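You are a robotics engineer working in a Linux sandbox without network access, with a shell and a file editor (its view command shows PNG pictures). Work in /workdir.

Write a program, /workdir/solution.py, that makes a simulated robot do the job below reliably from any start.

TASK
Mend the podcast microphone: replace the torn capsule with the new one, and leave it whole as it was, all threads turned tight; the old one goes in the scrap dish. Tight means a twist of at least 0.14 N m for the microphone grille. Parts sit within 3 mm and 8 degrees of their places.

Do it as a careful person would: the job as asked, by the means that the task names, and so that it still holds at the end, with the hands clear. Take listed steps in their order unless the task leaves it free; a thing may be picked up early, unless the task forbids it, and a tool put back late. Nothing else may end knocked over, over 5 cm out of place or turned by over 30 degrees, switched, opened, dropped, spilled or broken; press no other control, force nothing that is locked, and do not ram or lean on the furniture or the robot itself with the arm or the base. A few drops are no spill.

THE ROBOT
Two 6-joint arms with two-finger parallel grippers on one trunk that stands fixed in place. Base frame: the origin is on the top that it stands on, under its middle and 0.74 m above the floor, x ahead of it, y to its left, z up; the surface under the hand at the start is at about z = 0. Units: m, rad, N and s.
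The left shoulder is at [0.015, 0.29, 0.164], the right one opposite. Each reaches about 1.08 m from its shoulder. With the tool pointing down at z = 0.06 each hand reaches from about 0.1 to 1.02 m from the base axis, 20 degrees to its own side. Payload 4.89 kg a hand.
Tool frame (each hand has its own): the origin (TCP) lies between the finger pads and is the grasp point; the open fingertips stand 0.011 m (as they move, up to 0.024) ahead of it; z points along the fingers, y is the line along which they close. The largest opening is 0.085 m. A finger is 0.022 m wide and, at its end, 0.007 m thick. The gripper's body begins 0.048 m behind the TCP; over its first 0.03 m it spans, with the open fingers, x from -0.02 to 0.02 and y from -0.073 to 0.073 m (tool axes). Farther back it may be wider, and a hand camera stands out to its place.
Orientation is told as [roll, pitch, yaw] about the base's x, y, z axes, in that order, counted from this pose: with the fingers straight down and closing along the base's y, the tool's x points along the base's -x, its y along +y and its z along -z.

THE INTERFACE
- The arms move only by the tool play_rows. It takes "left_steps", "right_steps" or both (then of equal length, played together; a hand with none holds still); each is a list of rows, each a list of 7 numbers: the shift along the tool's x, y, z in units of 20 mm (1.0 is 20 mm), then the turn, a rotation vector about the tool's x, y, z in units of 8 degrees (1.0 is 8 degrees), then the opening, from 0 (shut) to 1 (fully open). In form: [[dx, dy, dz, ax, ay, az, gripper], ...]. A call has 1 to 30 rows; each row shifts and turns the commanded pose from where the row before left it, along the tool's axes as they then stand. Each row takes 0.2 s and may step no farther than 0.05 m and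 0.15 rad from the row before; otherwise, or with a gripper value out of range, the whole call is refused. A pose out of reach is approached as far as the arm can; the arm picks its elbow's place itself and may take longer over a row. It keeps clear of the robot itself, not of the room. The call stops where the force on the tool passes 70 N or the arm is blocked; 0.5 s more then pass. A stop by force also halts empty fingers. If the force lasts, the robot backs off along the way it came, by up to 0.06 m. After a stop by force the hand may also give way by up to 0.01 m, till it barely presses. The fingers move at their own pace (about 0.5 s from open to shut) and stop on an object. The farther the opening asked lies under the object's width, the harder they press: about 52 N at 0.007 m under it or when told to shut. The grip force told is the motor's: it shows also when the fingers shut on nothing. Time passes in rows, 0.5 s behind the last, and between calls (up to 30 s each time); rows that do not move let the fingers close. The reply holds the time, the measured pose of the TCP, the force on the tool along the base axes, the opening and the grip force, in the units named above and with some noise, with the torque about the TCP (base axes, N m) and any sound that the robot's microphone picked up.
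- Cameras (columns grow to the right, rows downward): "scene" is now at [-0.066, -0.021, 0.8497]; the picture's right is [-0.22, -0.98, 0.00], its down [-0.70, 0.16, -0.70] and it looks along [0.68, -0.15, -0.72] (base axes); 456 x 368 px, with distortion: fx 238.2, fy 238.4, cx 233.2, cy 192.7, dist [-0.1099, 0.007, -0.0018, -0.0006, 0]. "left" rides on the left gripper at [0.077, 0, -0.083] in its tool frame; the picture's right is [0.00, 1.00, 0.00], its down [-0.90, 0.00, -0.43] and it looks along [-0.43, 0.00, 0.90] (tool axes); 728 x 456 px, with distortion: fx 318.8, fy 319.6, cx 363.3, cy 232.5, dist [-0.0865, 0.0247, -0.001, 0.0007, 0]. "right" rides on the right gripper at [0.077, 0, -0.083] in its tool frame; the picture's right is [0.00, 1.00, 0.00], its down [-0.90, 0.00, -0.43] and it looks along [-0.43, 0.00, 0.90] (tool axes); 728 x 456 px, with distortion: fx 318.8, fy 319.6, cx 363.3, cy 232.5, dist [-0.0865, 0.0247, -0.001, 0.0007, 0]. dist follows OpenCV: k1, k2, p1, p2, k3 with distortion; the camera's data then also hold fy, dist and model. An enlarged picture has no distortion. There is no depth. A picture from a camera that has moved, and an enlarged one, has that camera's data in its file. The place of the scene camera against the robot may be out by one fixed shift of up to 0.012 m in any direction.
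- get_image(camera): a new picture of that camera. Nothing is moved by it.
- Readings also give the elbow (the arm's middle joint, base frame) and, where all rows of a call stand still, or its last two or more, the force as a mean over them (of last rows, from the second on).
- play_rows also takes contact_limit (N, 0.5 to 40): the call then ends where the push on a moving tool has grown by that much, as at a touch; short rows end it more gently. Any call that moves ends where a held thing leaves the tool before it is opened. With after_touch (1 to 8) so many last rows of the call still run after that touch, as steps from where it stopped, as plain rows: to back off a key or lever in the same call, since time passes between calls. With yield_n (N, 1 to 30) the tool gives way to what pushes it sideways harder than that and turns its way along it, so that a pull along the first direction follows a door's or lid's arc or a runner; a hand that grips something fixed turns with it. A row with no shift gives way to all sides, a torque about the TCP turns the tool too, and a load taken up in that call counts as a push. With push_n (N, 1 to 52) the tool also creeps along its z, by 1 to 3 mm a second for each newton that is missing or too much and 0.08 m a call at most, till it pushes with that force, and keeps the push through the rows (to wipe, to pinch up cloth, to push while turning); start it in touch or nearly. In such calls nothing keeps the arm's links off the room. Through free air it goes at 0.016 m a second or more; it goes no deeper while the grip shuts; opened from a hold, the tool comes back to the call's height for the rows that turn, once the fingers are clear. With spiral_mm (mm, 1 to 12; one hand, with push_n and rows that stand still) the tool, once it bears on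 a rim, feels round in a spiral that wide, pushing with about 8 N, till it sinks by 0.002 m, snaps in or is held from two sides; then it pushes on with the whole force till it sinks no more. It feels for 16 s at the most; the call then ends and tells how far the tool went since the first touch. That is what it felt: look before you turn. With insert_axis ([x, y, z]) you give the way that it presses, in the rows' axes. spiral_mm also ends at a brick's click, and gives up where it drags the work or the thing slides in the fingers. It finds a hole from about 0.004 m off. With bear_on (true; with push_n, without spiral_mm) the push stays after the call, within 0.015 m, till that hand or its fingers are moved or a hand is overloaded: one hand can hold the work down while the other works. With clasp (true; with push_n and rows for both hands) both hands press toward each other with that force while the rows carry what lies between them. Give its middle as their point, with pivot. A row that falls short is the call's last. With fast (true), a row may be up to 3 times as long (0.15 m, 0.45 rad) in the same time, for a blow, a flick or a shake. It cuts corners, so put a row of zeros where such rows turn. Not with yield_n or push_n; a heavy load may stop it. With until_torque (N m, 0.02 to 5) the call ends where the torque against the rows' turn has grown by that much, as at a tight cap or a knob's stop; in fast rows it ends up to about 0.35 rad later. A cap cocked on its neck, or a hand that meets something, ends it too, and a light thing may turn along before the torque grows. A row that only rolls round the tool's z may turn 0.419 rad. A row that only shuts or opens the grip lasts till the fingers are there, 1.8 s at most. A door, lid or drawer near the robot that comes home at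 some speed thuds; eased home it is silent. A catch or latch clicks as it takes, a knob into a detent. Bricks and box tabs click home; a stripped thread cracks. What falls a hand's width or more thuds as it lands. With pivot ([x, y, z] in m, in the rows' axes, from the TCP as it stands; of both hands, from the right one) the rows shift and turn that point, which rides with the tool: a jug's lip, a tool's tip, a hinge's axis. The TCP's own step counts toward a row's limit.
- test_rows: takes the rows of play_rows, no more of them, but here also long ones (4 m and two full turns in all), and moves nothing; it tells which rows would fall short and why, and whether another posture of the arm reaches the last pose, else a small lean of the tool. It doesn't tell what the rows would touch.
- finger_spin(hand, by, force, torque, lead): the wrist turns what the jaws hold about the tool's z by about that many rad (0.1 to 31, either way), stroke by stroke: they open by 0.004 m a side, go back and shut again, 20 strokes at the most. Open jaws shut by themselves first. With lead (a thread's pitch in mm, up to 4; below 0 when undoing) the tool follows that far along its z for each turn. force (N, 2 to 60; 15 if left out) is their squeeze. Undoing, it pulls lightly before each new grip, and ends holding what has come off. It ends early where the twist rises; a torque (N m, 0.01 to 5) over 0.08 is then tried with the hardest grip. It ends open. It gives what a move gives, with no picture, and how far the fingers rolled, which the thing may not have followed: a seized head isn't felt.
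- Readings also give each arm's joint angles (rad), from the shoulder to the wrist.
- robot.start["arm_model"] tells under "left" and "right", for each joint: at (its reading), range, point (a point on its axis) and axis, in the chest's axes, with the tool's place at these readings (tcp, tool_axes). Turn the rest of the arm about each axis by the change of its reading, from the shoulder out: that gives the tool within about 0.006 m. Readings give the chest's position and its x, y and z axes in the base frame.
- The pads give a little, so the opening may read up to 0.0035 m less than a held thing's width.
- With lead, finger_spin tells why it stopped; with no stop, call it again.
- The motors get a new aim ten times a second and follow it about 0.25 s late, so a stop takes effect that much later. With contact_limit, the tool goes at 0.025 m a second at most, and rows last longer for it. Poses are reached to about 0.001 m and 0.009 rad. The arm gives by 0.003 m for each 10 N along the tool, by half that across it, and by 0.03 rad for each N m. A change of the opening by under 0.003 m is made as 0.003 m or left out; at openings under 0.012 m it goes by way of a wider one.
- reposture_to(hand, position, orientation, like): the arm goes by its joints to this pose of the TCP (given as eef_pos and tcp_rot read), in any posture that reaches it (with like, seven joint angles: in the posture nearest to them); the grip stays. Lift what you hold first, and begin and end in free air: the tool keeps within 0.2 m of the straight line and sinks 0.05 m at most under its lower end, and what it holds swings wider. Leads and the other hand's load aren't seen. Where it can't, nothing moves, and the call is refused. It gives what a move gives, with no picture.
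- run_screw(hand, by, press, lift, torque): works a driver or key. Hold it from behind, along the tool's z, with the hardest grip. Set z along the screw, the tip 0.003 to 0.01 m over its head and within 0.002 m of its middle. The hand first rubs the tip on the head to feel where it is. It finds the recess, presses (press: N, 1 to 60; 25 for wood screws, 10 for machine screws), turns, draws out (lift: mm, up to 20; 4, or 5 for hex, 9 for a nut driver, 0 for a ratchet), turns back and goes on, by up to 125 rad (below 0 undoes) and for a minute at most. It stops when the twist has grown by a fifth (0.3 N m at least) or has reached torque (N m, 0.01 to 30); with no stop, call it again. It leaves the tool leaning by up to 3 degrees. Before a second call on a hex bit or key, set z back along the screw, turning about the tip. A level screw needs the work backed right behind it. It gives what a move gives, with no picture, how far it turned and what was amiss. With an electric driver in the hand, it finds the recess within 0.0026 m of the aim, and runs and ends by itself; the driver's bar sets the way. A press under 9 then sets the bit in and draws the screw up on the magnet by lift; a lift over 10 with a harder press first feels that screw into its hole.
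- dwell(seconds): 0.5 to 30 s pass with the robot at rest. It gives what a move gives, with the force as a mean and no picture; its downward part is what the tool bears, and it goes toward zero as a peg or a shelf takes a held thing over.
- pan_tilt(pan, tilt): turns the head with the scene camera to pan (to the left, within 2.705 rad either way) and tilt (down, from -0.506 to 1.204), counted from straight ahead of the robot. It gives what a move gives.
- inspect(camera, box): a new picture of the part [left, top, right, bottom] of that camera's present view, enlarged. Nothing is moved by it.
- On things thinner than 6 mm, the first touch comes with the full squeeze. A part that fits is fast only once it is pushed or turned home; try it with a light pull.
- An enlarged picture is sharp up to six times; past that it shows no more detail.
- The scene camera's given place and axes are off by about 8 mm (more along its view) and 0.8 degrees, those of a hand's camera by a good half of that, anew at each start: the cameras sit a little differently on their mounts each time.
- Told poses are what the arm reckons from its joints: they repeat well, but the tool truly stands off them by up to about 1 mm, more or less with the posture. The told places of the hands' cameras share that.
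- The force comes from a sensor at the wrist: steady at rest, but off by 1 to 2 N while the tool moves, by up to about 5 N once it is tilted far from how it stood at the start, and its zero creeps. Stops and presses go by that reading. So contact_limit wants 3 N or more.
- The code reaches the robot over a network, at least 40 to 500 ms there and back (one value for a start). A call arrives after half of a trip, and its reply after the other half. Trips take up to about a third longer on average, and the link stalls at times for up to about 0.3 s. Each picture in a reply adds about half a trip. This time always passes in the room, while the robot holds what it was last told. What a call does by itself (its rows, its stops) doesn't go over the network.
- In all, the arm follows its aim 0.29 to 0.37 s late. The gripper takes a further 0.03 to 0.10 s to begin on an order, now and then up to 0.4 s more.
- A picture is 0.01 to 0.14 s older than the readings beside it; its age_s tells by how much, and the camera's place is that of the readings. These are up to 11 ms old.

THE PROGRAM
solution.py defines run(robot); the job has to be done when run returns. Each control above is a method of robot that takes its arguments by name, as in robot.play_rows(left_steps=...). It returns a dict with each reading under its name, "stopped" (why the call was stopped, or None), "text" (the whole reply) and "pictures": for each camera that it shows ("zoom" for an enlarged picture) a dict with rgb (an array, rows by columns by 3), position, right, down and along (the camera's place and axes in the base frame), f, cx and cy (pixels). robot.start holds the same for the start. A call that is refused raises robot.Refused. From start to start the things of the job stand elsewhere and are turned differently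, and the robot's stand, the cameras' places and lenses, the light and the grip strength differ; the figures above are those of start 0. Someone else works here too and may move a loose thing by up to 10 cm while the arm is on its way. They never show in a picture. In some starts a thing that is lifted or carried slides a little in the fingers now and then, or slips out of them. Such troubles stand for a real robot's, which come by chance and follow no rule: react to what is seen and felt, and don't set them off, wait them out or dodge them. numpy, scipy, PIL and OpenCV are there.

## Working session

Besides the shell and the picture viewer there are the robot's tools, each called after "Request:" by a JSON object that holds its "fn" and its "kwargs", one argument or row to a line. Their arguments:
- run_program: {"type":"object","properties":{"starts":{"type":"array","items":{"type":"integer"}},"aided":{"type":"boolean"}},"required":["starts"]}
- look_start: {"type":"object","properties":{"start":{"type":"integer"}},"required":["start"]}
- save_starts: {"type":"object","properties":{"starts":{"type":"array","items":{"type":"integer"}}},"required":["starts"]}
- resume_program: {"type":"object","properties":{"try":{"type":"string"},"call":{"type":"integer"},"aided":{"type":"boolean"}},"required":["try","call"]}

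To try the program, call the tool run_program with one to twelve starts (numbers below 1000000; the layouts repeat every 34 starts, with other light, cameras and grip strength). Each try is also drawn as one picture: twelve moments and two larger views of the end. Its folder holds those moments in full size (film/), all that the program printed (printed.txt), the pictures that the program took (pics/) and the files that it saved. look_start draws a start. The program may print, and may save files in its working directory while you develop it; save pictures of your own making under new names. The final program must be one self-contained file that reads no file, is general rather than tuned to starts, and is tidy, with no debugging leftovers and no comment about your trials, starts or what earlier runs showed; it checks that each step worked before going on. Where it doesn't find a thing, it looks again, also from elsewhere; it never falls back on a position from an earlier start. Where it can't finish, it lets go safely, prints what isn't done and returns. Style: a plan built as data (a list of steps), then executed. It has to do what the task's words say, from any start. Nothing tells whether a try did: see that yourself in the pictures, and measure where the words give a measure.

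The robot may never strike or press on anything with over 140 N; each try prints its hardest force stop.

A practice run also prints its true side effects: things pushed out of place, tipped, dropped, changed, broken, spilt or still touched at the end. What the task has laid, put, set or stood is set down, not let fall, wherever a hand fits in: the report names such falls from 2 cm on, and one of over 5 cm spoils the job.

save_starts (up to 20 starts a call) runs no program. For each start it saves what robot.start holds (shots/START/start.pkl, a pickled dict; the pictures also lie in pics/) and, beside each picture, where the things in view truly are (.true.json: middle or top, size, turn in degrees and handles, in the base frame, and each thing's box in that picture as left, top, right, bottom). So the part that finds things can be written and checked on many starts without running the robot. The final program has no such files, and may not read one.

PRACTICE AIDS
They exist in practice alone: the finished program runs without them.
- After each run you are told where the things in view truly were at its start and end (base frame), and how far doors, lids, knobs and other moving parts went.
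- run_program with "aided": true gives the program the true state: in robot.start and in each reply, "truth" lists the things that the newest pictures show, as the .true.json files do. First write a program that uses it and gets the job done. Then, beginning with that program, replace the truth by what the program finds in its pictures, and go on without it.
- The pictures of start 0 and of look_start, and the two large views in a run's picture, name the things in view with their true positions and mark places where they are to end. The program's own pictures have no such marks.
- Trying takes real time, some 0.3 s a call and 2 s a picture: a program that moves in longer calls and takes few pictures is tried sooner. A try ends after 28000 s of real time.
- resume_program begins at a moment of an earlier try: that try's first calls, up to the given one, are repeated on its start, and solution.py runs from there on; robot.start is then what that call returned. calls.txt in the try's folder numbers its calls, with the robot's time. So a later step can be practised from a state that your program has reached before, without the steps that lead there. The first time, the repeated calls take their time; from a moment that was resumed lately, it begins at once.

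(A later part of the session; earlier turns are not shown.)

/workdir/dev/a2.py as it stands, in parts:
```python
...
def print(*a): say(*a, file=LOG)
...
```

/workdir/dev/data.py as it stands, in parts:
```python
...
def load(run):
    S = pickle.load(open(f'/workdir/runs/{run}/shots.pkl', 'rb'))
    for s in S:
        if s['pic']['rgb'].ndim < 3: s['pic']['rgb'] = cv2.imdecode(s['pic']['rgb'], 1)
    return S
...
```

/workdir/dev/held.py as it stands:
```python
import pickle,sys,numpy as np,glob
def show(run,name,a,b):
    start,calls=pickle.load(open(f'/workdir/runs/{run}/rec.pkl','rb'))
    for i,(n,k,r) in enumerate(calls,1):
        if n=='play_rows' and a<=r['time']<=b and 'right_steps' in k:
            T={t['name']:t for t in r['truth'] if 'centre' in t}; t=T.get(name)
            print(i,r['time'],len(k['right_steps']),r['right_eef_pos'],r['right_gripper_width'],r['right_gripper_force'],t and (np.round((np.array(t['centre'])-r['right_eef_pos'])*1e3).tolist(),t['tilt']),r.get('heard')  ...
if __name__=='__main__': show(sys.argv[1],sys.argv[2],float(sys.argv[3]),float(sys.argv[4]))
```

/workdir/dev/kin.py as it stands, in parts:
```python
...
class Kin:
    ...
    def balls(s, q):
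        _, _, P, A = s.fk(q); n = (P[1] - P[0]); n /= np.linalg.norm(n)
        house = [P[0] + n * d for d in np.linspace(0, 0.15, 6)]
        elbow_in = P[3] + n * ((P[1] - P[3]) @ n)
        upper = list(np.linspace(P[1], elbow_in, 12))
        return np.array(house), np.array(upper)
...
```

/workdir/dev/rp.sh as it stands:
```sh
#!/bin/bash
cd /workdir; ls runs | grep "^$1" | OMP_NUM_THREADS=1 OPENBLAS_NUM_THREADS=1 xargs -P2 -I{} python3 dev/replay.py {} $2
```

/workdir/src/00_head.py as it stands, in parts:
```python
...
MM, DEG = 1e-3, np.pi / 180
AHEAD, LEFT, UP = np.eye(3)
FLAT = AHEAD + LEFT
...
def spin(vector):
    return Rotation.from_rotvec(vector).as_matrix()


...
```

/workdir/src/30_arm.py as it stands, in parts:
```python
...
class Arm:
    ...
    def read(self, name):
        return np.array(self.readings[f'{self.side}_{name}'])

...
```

Request:
{"fn": "run_program", "kwargs": {
  "starts": [56,58,59,60,61,62,63,64,65,66,67,68],
  "aided": true
}}

```text
start 56: the program ran to its end; ended at 544 s after 354 calls; force stops 0; side effects: none; picture: runs/036_start56/film.png
truly, at the start (base frame, m): foam windscreen middle [0.59, -0.015, 0.164], turned 90.0 degrees; new capsule middle [0.62, 0.185, 0.045], turned 90.0 degrees; microphone grille middle [0.59, -0.015, 0.153], turned 90.0 degrees; scrap dish top [0.61, -0.215, 0.014], turned 90.0 degrees; podcast microphone middle [0.59, -0.015, 0.074], turned 90.0 degrees; scrap dish middle [0.61, -0.215, 0.021], turned 90.0 degrees; podcast microphone tray middle [0.52, -0.015, 0.016], turned 90.0 degrees
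truly, at the end (base frame, m): foam windscreen middle [0.587, -0.015, 0.164], turned 83.0 degrees; new capsule middle [0.588, -0.015, 0.151], turned 91.0 degrees; microphone grille middle [0.588, -0.015, 0.153], turned 105.0 degrees; torn capsule middle [0.607, -0.209, 0.02], turned -156.0 degrees; scrap dish top [0.61, -0.215, 0.014], turned 90.0 degrees; podcast microphone middle [0.588, -0.015, 0.074], turned 91.0 degrees; podcast microphone tray middle [0.52, -0.015, 0.016], turned 90.0 degrees; scrap dish middle [0.61, -0.215, 0.021], turned 90.0 degrees
The microphone is mended.

start 58: the program ran to its end; ended at 634 s after 357 calls; force stops 0; side effects: none; picture: runs/036_start58/film.png
truly, at the start (base frame, m): foam windscreen middle [0.54, -0.065, 0.164], turned 90.0 degrees; new capsule middle [0.57, 0.135, 0.045], turned 90.0 degrees; microphone grille middle [0.54, -0.065, 0.153], turned 90.0 degrees; scrap dish top [0.56, -0.265, 0.014], turned 90.0 degrees; podcast microphone middle [0.54, -0.065, 0.074], turned 90.0 degrees; scrap dish middle [0.56, -0.265, 0.021], turned 90.0 degrees; podcast microphone tray middle [0.47, -0.065, 0.016], turned 90.0 degrees; microphone leaflet middle [0.182, 0.019, 0.133], turned 91.0 degrees
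truly, at the end (base frame, m): foam windscreen middle [0.543, -0.064, 0.164], turned 94.0 degrees; new capsule middle [0.544, -0.064, 0.151], turned 92.0 degrees; microphone grille middle [0.544, -0.064, 0.153], turned 101.0 degrees; torn capsule middle [0.555, -0.261, 0.02], turned -157.0 degrees; scrap dish top [0.56, -0.265, 0.014], turned 90.0 degrees; podcast microphone middle [0.544, -0.064, 0.074], turned 92.0 degrees; podcast microphone tray middle [0.47, -0.065, 0.016], turned 90.0 degrees; scrap dish middle [0.56, -0.265, 0.021], turned 90.0 degrees; microphone leaflet middle [0.188, 0.02, 0.133], turned 90.0 degrees
The microphone is mended.

start 59: the program ran to its end; ended at 572 s after 364 calls; force stops 0; side effects: none; picture: runs/036_start59/film.png
truly, at the start (base frame, m): foam windscreen middle [0.59, 0.035, 0.164], turned 90.0 degrees; new capsule middle [0.62, 0.235, 0.045], turned 90.0 degrees; microphone grille middle [0.59, 0.035, 0.153], turned 90.0 degrees; scrap dish top [0.61, -0.165, 0.014], turned 90.0 degrees; scrap dish middle [0.61, -0.165, 0.021], turned 90.0 degrees; reel deck zero button middle [0.592, -0.625, 0.154], slid to -0.0 (shut 0.0, open 0.002); reel deck stop button middle [0.634, -0.625, 0.154], slid to -0.0 (shut 0.0, open 0.002); podcast microphone middle [0.59, 0.035, 0.074], turned 90.0 degrees; reel deck play button middle [0.676, -0.625, 0.154], slid to -0.0 (shut 0.0, open 0.002)
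truly, at the end (base frame, m): foam windscreen middle [0.59, 0.036, 0.164], turned 92.0 degrees; new capsule middle [0.59, 0.036, 0.151], turned 92.0 degrees; microphone grille middle [0.59, 0.036, 0.153], turned 103.0 degrees; torn capsule middle [0.601, -0.158, 0.02], turned -148.0 degrees; scrap dish top [0.61, -0.165, 0.014], turned 90.0 degrees; podcast microphone middle [0.59, 0.036, 0.074], turned 92.0 degrees; podcast microphone tray middle [0.52, 0.035, 0.016], turned 90.0 degrees; scrap dish middle [0.61, -0.165, 0.021], turned 90.0 degrees
truly, parts that move: reel deck zero button slides from 0 (shut) to 2 (open) mm: -0 at the start, -0 to -0 on the way, -0 at the end; reel deck stop button slides from 0 (shut) to 2 (open) mm: -0 at the start, -0 to -0 on the way, -0 at the end; reel deck play button slides from 0 (shut) to 2 (open) mm: -0 at the start, -0 to -0 on the way, -0 at the end
The microphone is mended.

start 60: the program ran to its end; ended at 615 s after 364 calls; force stops 0; side effects: none; picture: runs/036_start60/film.png
truly, at the start (base frame, m): foam windscreen middle [0.59, -0.015, 0.164], turned 90.0 degrees; new capsule middle [0.62, 0.185, 0.045], turned 90.0 degrees; microphone grille middle [0.59, -0.015, 0.153], turned 90.0 degrees; scrap dish top [0.61, -0.215, 0.014], turned 90.0 degrees; scrap dish middle [0.61, -0.215, 0.021], turned 90.0 degrees
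truly, at the end (base frame, m): foam windscreen middle [0.596, -0.016, 0.164], turned 101.0 degrees; new capsule middle [0.595, -0.016, 0.151], turned 92.0 degrees; microphone grille middle [0.595, -0.016, 0.153], turned 113.0 degrees; torn capsule middle [0.609, -0.214, 0.02], turned -155.0 degrees; scrap dish top [0.61, -0.215, 0.014], turned 90.0 degrees; podcast microphone middle [0.595, -0.016, 0.074], turned 91.0 degrees; podcast microphone tray middle [0.52, -0.015, 0.016], turned 90.0 degrees; scrap dish middle [0.61, -0.215, 0.021], turned 90.0 degrees
The microphone is mended.

start 61: the program ran to its end; ended at 567 s after 363 calls; force stops 0; side effects: none; picture: runs/036_start61/film.png
truly, at the start (base frame, m): foam windscreen middle [0.59, -0.115, 0.164], turned 90.0 degrees; new capsule middle [0.62, 0.085, 0.045], turned 90.0 degrees; microphone grille middle [0.59, -0.115, 0.153], turned 90.0 degrees; scrap dish top [0.61, -0.315, 0.014], turned 90.0 degrees; scrap dish middle [0.61, -0.315, 0.021], turned 90.0 degrees; podcast microphone middle [0.59, -0.115, 0.074], turned 90.0 degrees; podcast microphone tray middle [0.52, -0.115, 0.016], turned 90.0 degrees; microphone leaflet middle [0.198, -0.124, 0.133], turned 99.0 degrees
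truly, at the end (base frame, m): foam windscreen middle [0.59, -0.114, 0.164], turned 93.0 degrees; new capsule middle [0.59, -0.114, 0.151], turned 90.0 degrees; microphone grille middle [0.59, -0.114, 0.153], turned 120.0 degrees; torn capsule middle [0.608, -0.311, 0.02], turned -156.0 degrees; scrap dish top [0.61, -0.315, 0.014], turned 90.0 degrees; podcast microphone middle [0.59, -0.114, 0.074], turned 91.0 degrees; podcast microphone tray middle [0.52, -0.115, 0.016], turned 90.0 degrees; scrap dish middle [0.61, -0.315, 0.021], turned 90.0 degrees
The microphone is mended.

start 62: the program ran to its end; ended at 567 s after 368 calls; force stops 0; side effects: none; picture: runs/036_start62/film.png
truly, at the start (base frame, m): foam windscreen middle [0.59, -0.065, 0.164], turned 90.0 degrees; new capsule middle [0.62, 0.135, 0.045], turned 90.0 degrees; microphone grille middle [0.59, -0.065, 0.153], turned 90.0 degrees; scrap dish top [0.61, -0.265, 0.014], turned 90.0 degrees; podcast microphone middle [0.59, -0.065, 0.074], turned 90.0 degrees; scrap dish middle [0.61, -0.265, 0.021], turned 90.0 degrees; podcast microphone tray middle [0.52, -0.065, 0.016], turned 90.0 degrees; microphone leaflet middle [0.192, -0.129, 0.133], turned 98.0 degrees
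truly, at the end (base frame, m): foam windscreen middle [0.589, -0.067, 0.164], turned 92.0 degrees; new capsule middle [0.589, -0.067, 0.151], turned 91.0 degrees; microphone grille middle [0.589, -0.067, 0.153], turned 115.0 degrees; torn capsule middle [0.607, -0.26, 0.02], turned -155.0 degrees; scrap dish top [0.61, -0.265, 0.014], turned 90.0 degrees; podcast microphone middle [0.589, -0.067, 0.074], turned 92.0 degrees; podcast microphone tray middle [0.52, -0.065, 0.016], turned 90.0 degrees; scrap dish middle [0.61, -0.265, 0.021], turned 90.0 degrees
Setback in the step "put on the pop screen": the pop screen is not where it was.
The microphone is mended.

start 63: the program ran to its end; ended at 574 s after 351 calls; force stops 0; side effects: none; picture: runs/036_start63/film.png
truly, at the start (base frame, m): foam windscreen middle [0.59, -0.015, 0.164], turned 90.0 degrees; new capsule middle [0.62, 0.185, 0.045], turned 90.0 degrees; microphone grille middle [0.59, -0.015, 0.153], turned 90.0 degrees; scrap dish top [0.61, -0.215, 0.014], turned 90.0 degrees; podcast microphone middle [0.59, -0.015, 0.074], turned 90.0 degrees; microphone leaflet middle [0.197, -0.129, 0.133], turned 86.0 degrees; podcast microphone tray middle [0.52, -0.015, 0.016], turned 90.0 degrees; scrap dish middle [0.61, -0.215, 0.021], turned 90.0 degrees
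truly, at the end (base frame, m): foam windscreen middle [0.589, -0.015, 0.164], turned 85.0 degrees; new capsule middle [0.589, -0.015, 0.151], turned 90.0 degrees; microphone grille middle [0.589, -0.015, 0.153], turned 103.0 degrees; torn capsule middle [0.608, -0.21, 0.02], turned -154.0 degrees; scrap dish top [0.61, -0.215, 0.014], turned 90.0 degrees; podcast microphone middle [0.589, -0.015, 0.074], turned 90.0 degrees; podcast microphone tray middle [0.52, -0.015, 0.016], turned 90.0 degrees; scrap dish middle [0.61, -0.215, 0.021], turned 90.0 degrees
The microphone is mended.

start 64: the program ran to its end; ended at 549 s after 354 calls; force stops 0; side effects: none; picture: runs/036_start64/film.png
truly, at the start (base frame, m): foam windscreen middle [0.59, -0.015, 0.164], turned 90.0 degrees; new capsule middle [0.62, 0.185, 0.045], turned 90.0 degrees; microphone grille middle [0.59, -0.015, 0.153], turned 90.0 degrees; scrap dish top [0.61, -0.215, 0.014], turned 90.0 degrees; podcast microphone middle [0.59, -0.015, 0.074], turned 90.0 degrees; microphone leaflet middle [0.199, -0.065, 0.133], turned 97.0 degrees
truly, at the end (base frame, m): foam windscreen middle [0.589, -0.014, 0.164], turned 89.0 degrees; new capsule middle [0.589, -0.014, 0.151], turned 91.0 degrees; microphone grille middle [0.589, -0.014, 0.153], turned 105.0 degrees; torn capsule middle [0.602, -0.206, 0.02], turned -156.0 degrees; scrap dish top [0.61, -0.215, 0.014], turned 90.0 degrees; podcast microphone middle [0.589, -0.014, 0.074], turned 92.0 degrees; podcast microphone tray middle [0.52, -0.015, 0.016], turned 90.0 degrees; scrap dish middle [0.61, -0.215, 0.021], turned 90.0 degrees
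The microphone is mended.

start 65: the program ran to its end; ended at 671 s after 407 calls; force stops 0; side effects: none; picture: runs/036_start65/film.png
truly, at the start (base frame, m): foam windscreen middle [0.59, -0.115, 0.164], turned 90.0 degrees; new capsule middle [0.62, 0.085, 0.045], turned 90.0 degrees; microphone grille middle [0.59, -0.115, 0.153], turned 90.0 degrees; scrap dish top [0.61, -0.315, 0.014], turned 90.0 degrees; scrap dish middle [0.61, -0.315, 0.021], turned 90.0 degrees; microphone leaflet middle [0.239, -0.202, 0.133], turned 91.0 degrees; podcast microphone middle [0.59, -0.115, 0.074], turned 90.0 degrees; podcast microphone tray middle [0.52, -0.115, 0.016], turned 90.0 degrees; reel deck zero button middle [0.592, -0.775, 0.154], slid to -0.0 (shut 0.0, open 0.002)
truly, at the end (base frame, m): foam windscreen middle [0.59, -0.115, 0.164], turned 170.0 degrees; new capsule middle [0.591, -0.115, 0.151], turned 91.0 degrees; microphone grille middle [0.591, -0.115, 0.153], turned 103.0 degrees; torn capsule middle [0.605, -0.304, 0.02], turned -158.0 degrees; scrap dish top [0.61, -0.315, 0.014], turned 90.0 degrees; podcast microphone middle [0.591, -0.115, 0.074], turned 91.0 degrees; podcast microphone tray middle [0.52, -0.115, 0.016], turned 90.0 degrees; scrap dish middle [0.61, -0.315, 0.021], turned 90.0 degrees; microphone leaflet middle [0.239, -0.202, 0.133], turned 91.0 degrees
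truly, parts that move: reel deck zero button slides from 0 (shut) to 2 (open) mm: -0 at the start, -0 to -0 on the way, -0 at the end
Setback in the step "take off the foam": the foam is not where it was put.
Setback in the step "put on the foam": the foam does not show as it should in the fingers.
The microphone is mended.

start 66: the program ran to its end; ended at 606 s after 359 calls; force stops 0; side effects: none; picture: runs/036_start66/film.png
truly, at the start (base frame, m): foam windscreen middle [0.59, -0.015, 0.164], turned 90.0 degrees; new capsule middle [0.62, 0.185, 0.045], turned 90.0 degrees; microphone grille middle [0.59, -0.015, 0.153], turned 90.0 degrees; scrap dish top [0.61, -0.215, 0.014], turned 90.0 degrees; microphone leaflet middle [0.211, -0.138, 0.133], turned 88.0 degrees; podcast microphone middle [0.59, -0.015, 0.074], turned 90.0 degrees; scrap dish middle [0.61, -0.215, 0.021], turned 90.0 degrees; podcast microphone tray middle [0.52, -0.015, 0.016], turned 90.0 degrees
truly, at the end (base frame, m): foam windscreen middle [0.59, -0.014, 0.164], turned 76.0 degrees; new capsule middle [0.59, -0.014, 0.151], turned 90.0 degrees; microphone grille middle [0.59, -0.014, 0.153], turned 95.0 degrees; torn capsule middle [0.601, -0.207, 0.02], turned -136.0 degrees; scrap dish top [0.61, -0.215, 0.014], turned 90.0 degrees; podcast microphone middle [0.59, -0.014, 0.074], turned 91.0 degrees; podcast microphone tray middle [0.52, -0.015, 0.016], turned 90.0 degrees; scrap dish middle [0.61, -0.215, 0.021], turned 90.0 degrees
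The microphone is mended.

start 67: the program ran to its end; ended at 555 s after 356 calls; force stops 0; side effects: none; picture: runs/036_start67/film.png
truly, at the start (base frame, m): foam windscreen middle [0.59, -0.015, 0.164], turned 90.0 degrees; new capsule middle [0.62, 0.185, 0.045], turned 90.0 degrees; microphone grille middle [0.59, -0.015, 0.153], turned 90.0 degrees; scrap dish top [0.61, -0.215, 0.014], turned 90.0 degrees; podcast microphone middle [0.59, -0.015, 0.074], turned 90.0 degrees; podcast microphone tray middle [0.52, -0.015, 0.016], turned 90.0 degrees; scrap dish middle [0.61, -0.215, 0.021], turned 90.0 degrees
truly, at the end (base frame, m): foam windscreen middle [0.59, -0.016, 0.164], turned 101.0 degrees; new capsule middle [0.59, -0.016, 0.151], turned 92.0 degrees; microphone grille middle [0.59, -0.016, 0.153], turned 103.0 degrees; torn capsule middle [0.604, -0.207, 0.02], turned -156.0 degrees; scrap dish top [0.61, -0.215, 0.014], turned 90.0 degrees; podcast microphone middle [0.59, -0.016, 0.074], turned 91.0 degrees; podcast microphone tray middle [0.52, -0.015, 0.016], turned 90.0 degrees; scrap dish middle [0.61, -0.215, 0.021], turned 90.0 degrees
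The microphone is mended.

start 68: the program ran to its end; ended at 627 s after 362 calls; force stops 0; side effects: none; picture: runs/036_start68/film.png
truly, at the start (base frame, m): foam windscreen middle [0.59, -0.065, 0.164], turned 90.0 degrees; new capsule middle [0.62, 0.135, 0.045], turned 90.0 degrees; microphone grille middle [0.59, -0.065, 0.153], turned 90.0 degrees; scrap dish top [0.61, -0.265, 0.014], turned 90.0 degrees; scrap dish middle [0.61, -0.265, 0.021], turned 90.0 degrees; podcast microphone middle [0.59, -0.065, 0.074], turned 90.0 degrees; podcast microphone tray middle [0.52, -0.065, 0.016], turned 90.0 degrees; microphone leaflet middle [0.205, -0.119, 0.133], turned 85.0 degrees
truly, at the end (base frame, m): foam windscreen middle [0.592, -0.064, 0.164], turned 92.0 degrees; new capsule middle [0.592, -0.064, 0.151], turned 91.0 degrees; microphone grille middle [0.592, -0.064, 0.153], turned 114.0 degrees; torn capsule middle [0.604, -0.254, 0.02], turned -151.0 degrees; scrap dish top [0.61, -0.265, 0.014], turned 90.0 degrees; podcast microphone middle [0.592, -0.064, 0.074], turned 91.0 degrees; podcast microphone tray middle [0.52, -0.065, 0.016], turned 90.0 degrees; scrap dish middle [0.61, -0.265, 0.021], turned 90.0 degrees
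The microphone is mended.
```

```bash
cd /workdir; cp dev/solution_029.py solution.py; cat > dev/drift.py <<'E'
"""drift.py GLOB name [mm]: calls at which a thing's true place changed"""
import pickle,sys,glob,numpy as np
for f in sorted(glob.glob(f'/workdir/runs/{sys.argv[1]}/rec.pkl')):
    s,c=pickle.load(open(f,'rb')); last=None; out=[]; lt=0
    for i,(n,k,r) in enumerate(c,1):
        if isinstance(r,str): continue
        if 'time' in r: tm=r['time']
        for t in r.get('truth') or []:
            if t['name']==sys.argv[2] and 'centre' in t:
                p=np.array(t['centre'][:2])*1e3
                if last is None: last=p
                if np.linalg.norm(p-last)>=float(sys.argv[3]): 
                    h='L' if 'left_steps' in k else 'R'; out.append(f"#{i}{h} t{lt:.0f}-{tm:.0f} {(p-last).round().astype(int).tolist()}"); last=p
                lt=tm
    print(f.split('/')[3],*out)
E
python3 dev/drift.py '036*' 'podcast microphone' 1.4; python3 dev/drift.py '03[056]*' 'microphone leaflet' 1 | grep '#'; (timeout 500 dev/rp.sh 036_start6 >/dev/null 2>&1; echo done)
```

```text
036_start56 #42R t67-68 [-1, -1] #140L t224-226 [-1, 1]
036_start58 #151R t278-281 [2, 0] #155R t285-287 [1, 1]
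036_start59 #301R t477-478 [1, 1]
036_start60 #41R t70-75 [2, 0] #43R t77-78 [-1, -1] #96R t168-169 [2, 0] #153R t262-267 [2, 1]
036_start61
036_start62 #40R t64-66 [-1, -1] #42R t67-68 [1, 1] #71R t109-111 [-1, -1]
036_start63 #149R t251-252 [-1, -1]
036_start64 #155R t247-250 [-1, 1]
036_start65
036_start66
036_start67 #74R t117-118 [-1, -1] #140L t229-230 [1, 1] #149R t242-244 [-1, -1] #151R t245-246 [1, 1]
036_start68 #85R t153-154 [1, 1]
036_start59 #18L t25-31 [1, 0] #20L t31-35 [5, 1]
done
```

```bash
cd /workdir; python3 - <<'E'
import sys; sys.path.insert(0,'/workdir/dev')
import pickle,numpy as np
from kin import *
exec(open('/workdir/src/00_head.py').read())
def board(l):
    u,v=np.meshgrid(np.linspace(0,1,28),np.linspace(-0.21,0.21,43)); u,v=u.ravel(),v.ravel()
    return np.c_[0.096-0.118*u,v,0.265*u]@spin((l['yaw']-90)*DEG*UP).T+np.array(l['centre'])*FLAT
def clear(b,B,r): return round((np.linalg.norm(b[:,None]-B,axis=2).min()-r)*1e3)
for run in ('036_start59','036_start58'):
    s,c=pickle.load(open(f'runs/{run}/rec.pkl','rb')); K={h:Kin(s,h) for h in ('left','right')}
    L=[(i,t) for i,(n,k,r) in enumerate([(0,0,s)]+c) for t in r.get('truth') or [] if t['name']=='microphone leaflet' and 'centre' in t]
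    print(run,[(i,t['centre'][:2],t['yaw']) for j,(i,t) in enumerate(L) if j==0 or t['centre']!=L[j-1][1]['centre']])
    B=board(L[0][1])
    for i,(n,k,r) in enumerate(c,1):
        if n=='play_rows':
            h='left' if 'left_steps' in k else 'right'; q=np.array(r[h+'_joint angles']); ho,u=K[h].balls(q)
            cl=clear(ho,B,0.06),clear(u,B,0.055)
            if min(cl)<12 or (h=='left' and i<45): print('  ',i,r['time'],h,r[h+'_eef_pos'],np.round(q[:2]/DEG),cl)
E
```

```text
036_start59 [(2, [0.187, 0.02], 90.0), (18, [0.188, 0.02], 89.0), (20, [0.193, 0.021], 88.0)]
   1 2.9 left [0.5999, 0.4, 0.3602] [-12.   4.] (57, 34)
   18 31.1 left [0.5891, 0.172, 0.1799] [-9. 14.] (63, 26)
   20 34.9 left [0.6392, 0.4356, 0.3604] [-15.  10.] (51, 26)
   32 51.8 left [0.5889, 0.1725, 0.1794] [-9. 14.] (63, 26)
   33 53.2 left [0.5788, 0.0957, 0.121] [-1. 22.] (82, 25)
   34 56.8 left [0.5888, 0.039, 0.0802] [ 6. 32.] (97, 10)
   35 58.6 left [0.589, 0.0395, 0.0804] [ 6. 32.] (96, 10)
   36 59.5 left [0.5894, 0.0397, 0.0805] [ 6. 32.] (96, 10)
   49 80.2 left [0.5893, 0.0393, 0.0791] [ 6. 32.] (97, 10)
   148 241.5 left [0.5891, 0.0385, 0.0823] [ 6. 32.] (97, 10)
   149 243.3 left [0.5893, 0.039, 0.0823] [ 6. 32.] (97, 10)
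   150 244.2 left [0.5894, 0.0389, 0.0821] [ 6. 32.] (97, 10)
   162 262.8 left [0.5895, 0.0387, 0.0802] [ 6. 32.] (97, 10)
036_start58 [(0, [0.182, 0.019], 91.0), (2, [0.188, 0.02], 90.0)]
   1 3.1 left [0.6002, 0.3996, 0.3611] [-12.   5.] (49, 29)
   21 38.9 left [0.5393, 0.0716, 0.1807] [ 2. 13.] (80, 38)
   23 43.5 left [0.5899, 0.3345, 0.3602] [-5.  4.] (64, 40)
   35 63.6 left [0.5402, 0.0716, 0.1804] [ 2. 13.] (80, 37)
   36 65.2 left [0.5292, -0.0046, 0.1203] [12. 25.] (104, 28)
   37 68.9 left [0.5392, -0.0612, 0.0802] [18. 35.] (118, 13)
   38 70.9 left [0.5389, -0.0613, 0.0802] [18. 35.] (118, 13)
   39 72.1 left [0.5389, -0.0612, 0.0802] [18. 36.] (118, 12)
   157 289.3 left [0.5412, -0.0606, 0.0771] [18. 36.] (118, 11)
```

```bash
cd /workdir; awk '/== pull_off/{f=1} /== unscrew/{f=0} f' /tmp/log_036_start65.txt | cut -c1-175 | tail -32; echo ...; awk '/== pick_up foam/{f=1} f' /tmp/log_036_start65.txt | grep -v "^   \." | cut -c1-175; python3 dev/held.py 036_start65 'foam windscreen' 60 105 | cut -c1-120
```

```text
   . #45 t79.5 r n2 [0.5903, -0.1152, 0.2096] [-0.005, 0.003, 1.572] F [-3.5, -0.6, -9.9] Tz -0.01 w 0.0576 g 18.4  
   . #46 t80.7 r n2 [0.5911, -0.1147, 0.2267] [-0.015, 0.0, 1.572] F [-0.6, -0.3, 0.9] Tz -0.02 w 0.0536 g 7.3  
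   . #47 t81.9 r n2 [0.5904, -0.1148, 0.2347] [-0.002, 0.0, 1.573] F [0.2, 0.3, -0.6] Tz -0.02 w 0.052 g 1.0  
   . #48 t83.1 r n2 [0.5905, -0.1152, 0.2445] [-0.002, 0.0, 1.573] F [0.0, -0.2, -0.3] Tz -0.02 w 0.052 g 1.3  
   . #49 t85.0 r n1 [0.5905, -0.1152, 0.2445] [-0.002, 0.0, 1.573] F [-0.02, -0.1, -0.37] Tz -0.01 w 0.046 g 3.4  
   . #50 t87.3 l n1 [0.5894, -0.1116, 0.0803] [0.002, -0.963, -1.401] F [-2.9, -0.11, 1.82] Tz 0.3 w 0.0748 g 0.1  
   . #51 t88.7 l n2 [0.5799, -0.0551, 0.1182] [0.002, -0.965, -1.4] F [-2.5, -0.7, 2.9] Tz 0.29 w 0.0748 g 0.0  
   . #52 t90.3 l n4 [0.5903, 0.0216, 0.1812] [-0.003, -0.962, -1.571] F [-2.3, 0.3, 2.6] Tz 0.27 w 0.0852 g 0.1  
   . #53 t91.9 r n4 [0.5902, -0.115, 0.2722] [-0.002, 0.0, 1.573] F [0.0, -0.1, -0.5] Tz 0.01 w 0.046 g 2.5  
  > measure ov[13, 14] mic [ 0.9 -0.6  0.0] y | foam 0.45 [0.5, 0.39] err [6.7 0.1 0.6] yaw 0.0/0 tilt 0.0/1
== park foam t91.9
   . #56 t96.4 r n8 [0.4451, -0.2214, 0.2644] [-0.005, -0.004, 1.573] F [0.2, 0.1, 0.1] Tz 0.01 w 0.046 g 2.9  
   . #57 t97.6 r n2 [0.4453, -0.2201, 0.2656] [-0.003, 0.005, 1.572] F [0.2, 0.3, 0.1] Tz 0.02 w 0.046 g 2.8  
  > confirm ov[15] dish ag [0.77] err [ 0.5 -1.7 -0.0] yaw 0.3/0 tilt 0.0/0
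   . #59 t100.4 r n8 [0.4441, -0.2205, 0.0799] [-0.003, 0.005, 1.572] F [-0.3, 0.0, 0.5] Tz 0.0 w 0.046 g 2.7  
   . #60 t101.6 r n2 [0.4453, -0.2206, 0.0797] [-0.005, -0.004, 1.573] F [-0.4, -0.3, 0.4] Tz 0.01 w 0.046 g 2.7  
   . #61 t103.9 r n7 [0.4455, -0.2205, 0.0495] [-0.005, -0.004, 1.573] F [-0.1, -0.1, -0.2] Tz 0.01 w 0.0456 g 2.4  row 7 (right hand): the force on the tool changed by as muc
   . #62 t105.3 r n1 [0.4455, -0.2205, 0.0499] [-0.005, -0.004, 1.573] F [-0.03, -0.16, -0.25] Tz 0.01 w 0.0852 g 0.1  
   . #63 t106.7 r n3 [0.4456, -0.2204, 0.1203] [-0.005, -0.004, 1.573] F [0.1, 0.1, -0.1] Tz 0.01 w 0.0852 g 0.1  
  > confirm ov[16] foam ag [0.01] err [ -3.5   7.5 -83.0] yaw -0.0/-11 tilt 0.0/1
!! Setback in the step "take off the foam": the foam is not where it was put.
   . #65 t108.2 r n1 [0.4456, -0.2204, 0.1201] [-0.005, -0.004, 1.573] F [0.09, -0.01, 0.12] Tz 0.0 w 0.0852 g 0.1  
   . #66 t110.6 r n8 [0.4462, -0.2209, 0.2615] [-0.005, -0.004, 1.573] F [-0.2, 0.1, -0.3] Tz 0.01 w 0.0852 g 0.2  
== seek foam t110.6
   . #67 t113.2 l n9 [0.6405, 0.2839, 0.3611] [-0.004, -0.007, -1.574] F [-0.2, -0.5, 0.2] Tz -0.02 w 0.0852 g 0.2  
   . #68 t114.6 r n3 [0.4466, -0.2207, 0.3412] [-0.005, -0.004, 1.573] F [0.2, 0.1, -0.2] Tz -0.04 w 0.0852 g 0.0  
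   . #69 t117.9 r n12 [0.5114, -0.1154, 0.3406] [0.0, 0.005, -0.004] F [-0.2, -0.2, 0.6] Tz -0.01 w 0.0852 g 0.0  
   . #70 t119.1 r n2 [0.5102, -0.1164, 0.3408] [0.0, -0.003, -0.004] F [0.0, 0.0, 0.2] Tz 0.01 w 0.0852 g 0.0  
  > discover ov[17] foam ag [0.78] err [ 0.1 -0.8  0.0] yaw -0.0/-11 tilt 0.0/0
  > confirm ov[18] foam ag [0.9] err [ 0.5 -0.4 -0.0] yaw -0.0/-11 tilt 0.0/0
  > discover ov[19] foam ag [0.6] err [-2.8  2.0 -2.0] yaw 120.3/-11 tilt 90.0/0
  > confirm ov[20] foam ag [0.37] err [-2.3  2.5 -2.0] yaw -59.7/-11 tilt 90.0/0
...
== pick_up foam t568.4
  > confirm ov[74] foam ag [0.78] err [-0.3 -0.5 -0.0] yaw -0.0/-11 tilt 0.0/0
  > confirm ov[75] foam ag [0.9] err [ 0.2 -0.4 -0.0] yaw -0.0/-11 tilt 0.0/0
== slide_on foam t586.1
  > confirm ov[76] microphone ag [0.87] err [0.1 0.0 0.0] yaw -1.7/1 tilt 0.0/0
  > measure ov[77, 78] mic [-0.3 -0.1  0.0] y | foam 0.73 [0.63, 0.83] err [ 0.6  0.4 -0.2] yaw -0.0/-11 tilt 0.0/0
  > measure ov[79, 80] mic [0.2 0.1 0.0] yaw  | foam 0.65 [0.53, 0.78] err [ 0.0  1.6 -0.7] yaw 0.5/-11 tilt 0.1/0
  > measure ov[81, 82] mic [-0.0  0.1  0.0] y | foam 0.48 [0.46, 0.49] err [ 0.4 -0.6  1.6] yaw -0.1/-11 tilt 0.0/0
!! Setback in the step "put on the foam": the foam does not show as it should in the fingers.
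== park foam t608.9
  > confirm ov[83] dish ag [0.78] err [ 0.5  3.1 -0.0] yaw 0.4/0 tilt 0.0/0
  > confirm ov[84] foam ag [0.88] err [ 0.1  0.3 -0.0] yaw 90.3/79 tilt 0.0/0
== pick_up foam t625.7
  > confirm ov[85] foam ag [0.78] err [-0.0 -0.1 -0.0] yaw 90.3/79 tilt 0.0/0
  > confirm ov[86] dish ag [0.75] err [-0.8  0.1 -0.0] yaw 0.8/0 tilt 0.0/0
  > confirm ov[87] foam ag [0.9] err [ 0.4  0.0 -0.0] yaw 90.3/79 tilt 0.0/0
== slide_on foam t642.8
  > confirm ov[88] microphone ag [0.87] err [0.1 0.2 0.0] yaw -1.7/1 tilt 0.0/0
  > measure ov[89, 90] mic [-0.3  0.1  0.0] y | foam 0.77 [0.7, 0.84] err [0.5 0.6 0.1] yaw 90.3/79 tilt 0.0/0
  > measure ov[91, 92] mic [ 0.0 -0.0  0.0] y | foam 0.73 [0.55, 0.9] err [0.2 0.1 0.2] yaw 90.3/79 tilt 0.0/0
  > measure ov[93, 94] mic [-0.1  0.0  0.0] y | foam 0.89 [0.87, 0.92] err [-0.1 -0.1  0.1] yaw -1.7/80 tilt 0.0/0
!! The microphone is mended.
cpu 74
41 72.9 17 [0.5905, -0.1147, 0.1626] 0.0764 0.1 ([-1.0, -0.0, 1.0], 0)  
42 75.0 1 [0.5902, -0.1147, 0.163] 0.0572 17.7 ([-0.0, -0.0, 1.0], 0)  
43 76.6 4 [0.5902, -0.1155, 0.1767] 0.0572 18.3 ([-0.0, -1.0, -1.0], 0)  
44 78.2 4 [0.5906, -0.1154, 0.1989] 0.0572 18.3 ([-1.0, 0.0, -6.0], 0)  
45 79.5 2 [0.5903, -0.1152, 0.2096] 0.0576 18.4 ([-0.0, 0.0, -7.0], 0)  
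46 80.7 2 [0.5911, -0.1147, 0.2267] 0.0536 7.3 ([-0.0, -0.0, -7.0], 0)  
47 81.9 2 [0.5904, -0.1148, 0.2347] 0.052 1.0 ([-0.0, -0.0, -8.0], 1)  
48 83.1 2 [0.5905, -0.1152, 0.2445] 0.052 1.3 ([-1.0, 0.0, -8.0], 1)  
49 85.0 1 [0.5905, -0.1152, 0.2445] 0.046 3.4 ([-1.0, 0.0, -9.0], 1)  
53 91.9 4 [0.5902, -0.115, 0.2722] 0.046 2.5 ([-0.0, 0.0, -8.0], 1)  
56 96.4 8 [0.4451, -0.2214, 0.2644] 0.046 2.9 ([-0.0, 0.0, -8.0], 0)  
57 97.6 2 [0.4453, -0.2201, 0.2656] 0.046 2.8 ([-0.0, 0.0, -9.0], 1)  
59 100.4 8 [0.4441, -0.2205, 0.0799] 0.046 2.7 ([-0.0, 1.0, -9.0], 1)  
60 101.6 2 [0.4453, -0.2206, 0.0797] 0.046 2.7 ([-0.0, -0.0, -9.0], 0)  
61 103.9 7 [0.4455, -0.2205, 0.0495] 0.0456 2.4 ([-1.0, -1.0, -6.0], 0)  stopped in row 7 (right hand): the force on the
```

```bash
cd /workdir; for f in /tmp/log_036_start6*.txt; do echo -n "${f: -6:2}: "; grep -A1 "> discover" $f | grep "> " | sed -E 's/.*> (discover|confirm) ov\[[0-9]+\] ([a-z ]+) ag \[([0-9.]+)\].*/\2:\3/' | tr '\n' ' '; echo; done
```

```text
60: microphone:0.86 microphone:0.9 dish:0.74 dish:0.77 holder:0.53 holder:0.75 
61: microphone:0.89 microphone:0.91 dish:0.75 dish:0.74 holder:0.54 holder:0.74 
62: microphone:0.89 microphone:0.91 dish:0.75 dish:0.77 holder:0.53 holder:0.74 pop screen:0.78 pop screen:0.94 pop screen:0.58 pop screen:0.39 
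63: microphone:0.87 microphone:0.9 dish:0.71 dish:0.76 holder:0.54 holder:0.72 
64: microphone:0.86 microphone:0.91 dish:0.76 dish:0.79 holder:0.54 holder:0.73 
65: microphone:0.87 microphone:0.89 dish:0.73 dish:0.76 holder:0.53 holder:0.72 foam:0.78 foam:0.9 foam:0.6 foam:0.37 
66: microphone:0.85 microphone:0.89 dish:0.72 dish:0.76 holder:0.52 holder:0.71 
67: microphone:0.86 microphone:0.88 dish:0.74 dish:0.75 holder:0.52 holder:0.72 
68: microphone:0.77 microphone:0.77 dish:0.74 dish:0.75 holder:0.52 holder:0.72 
```

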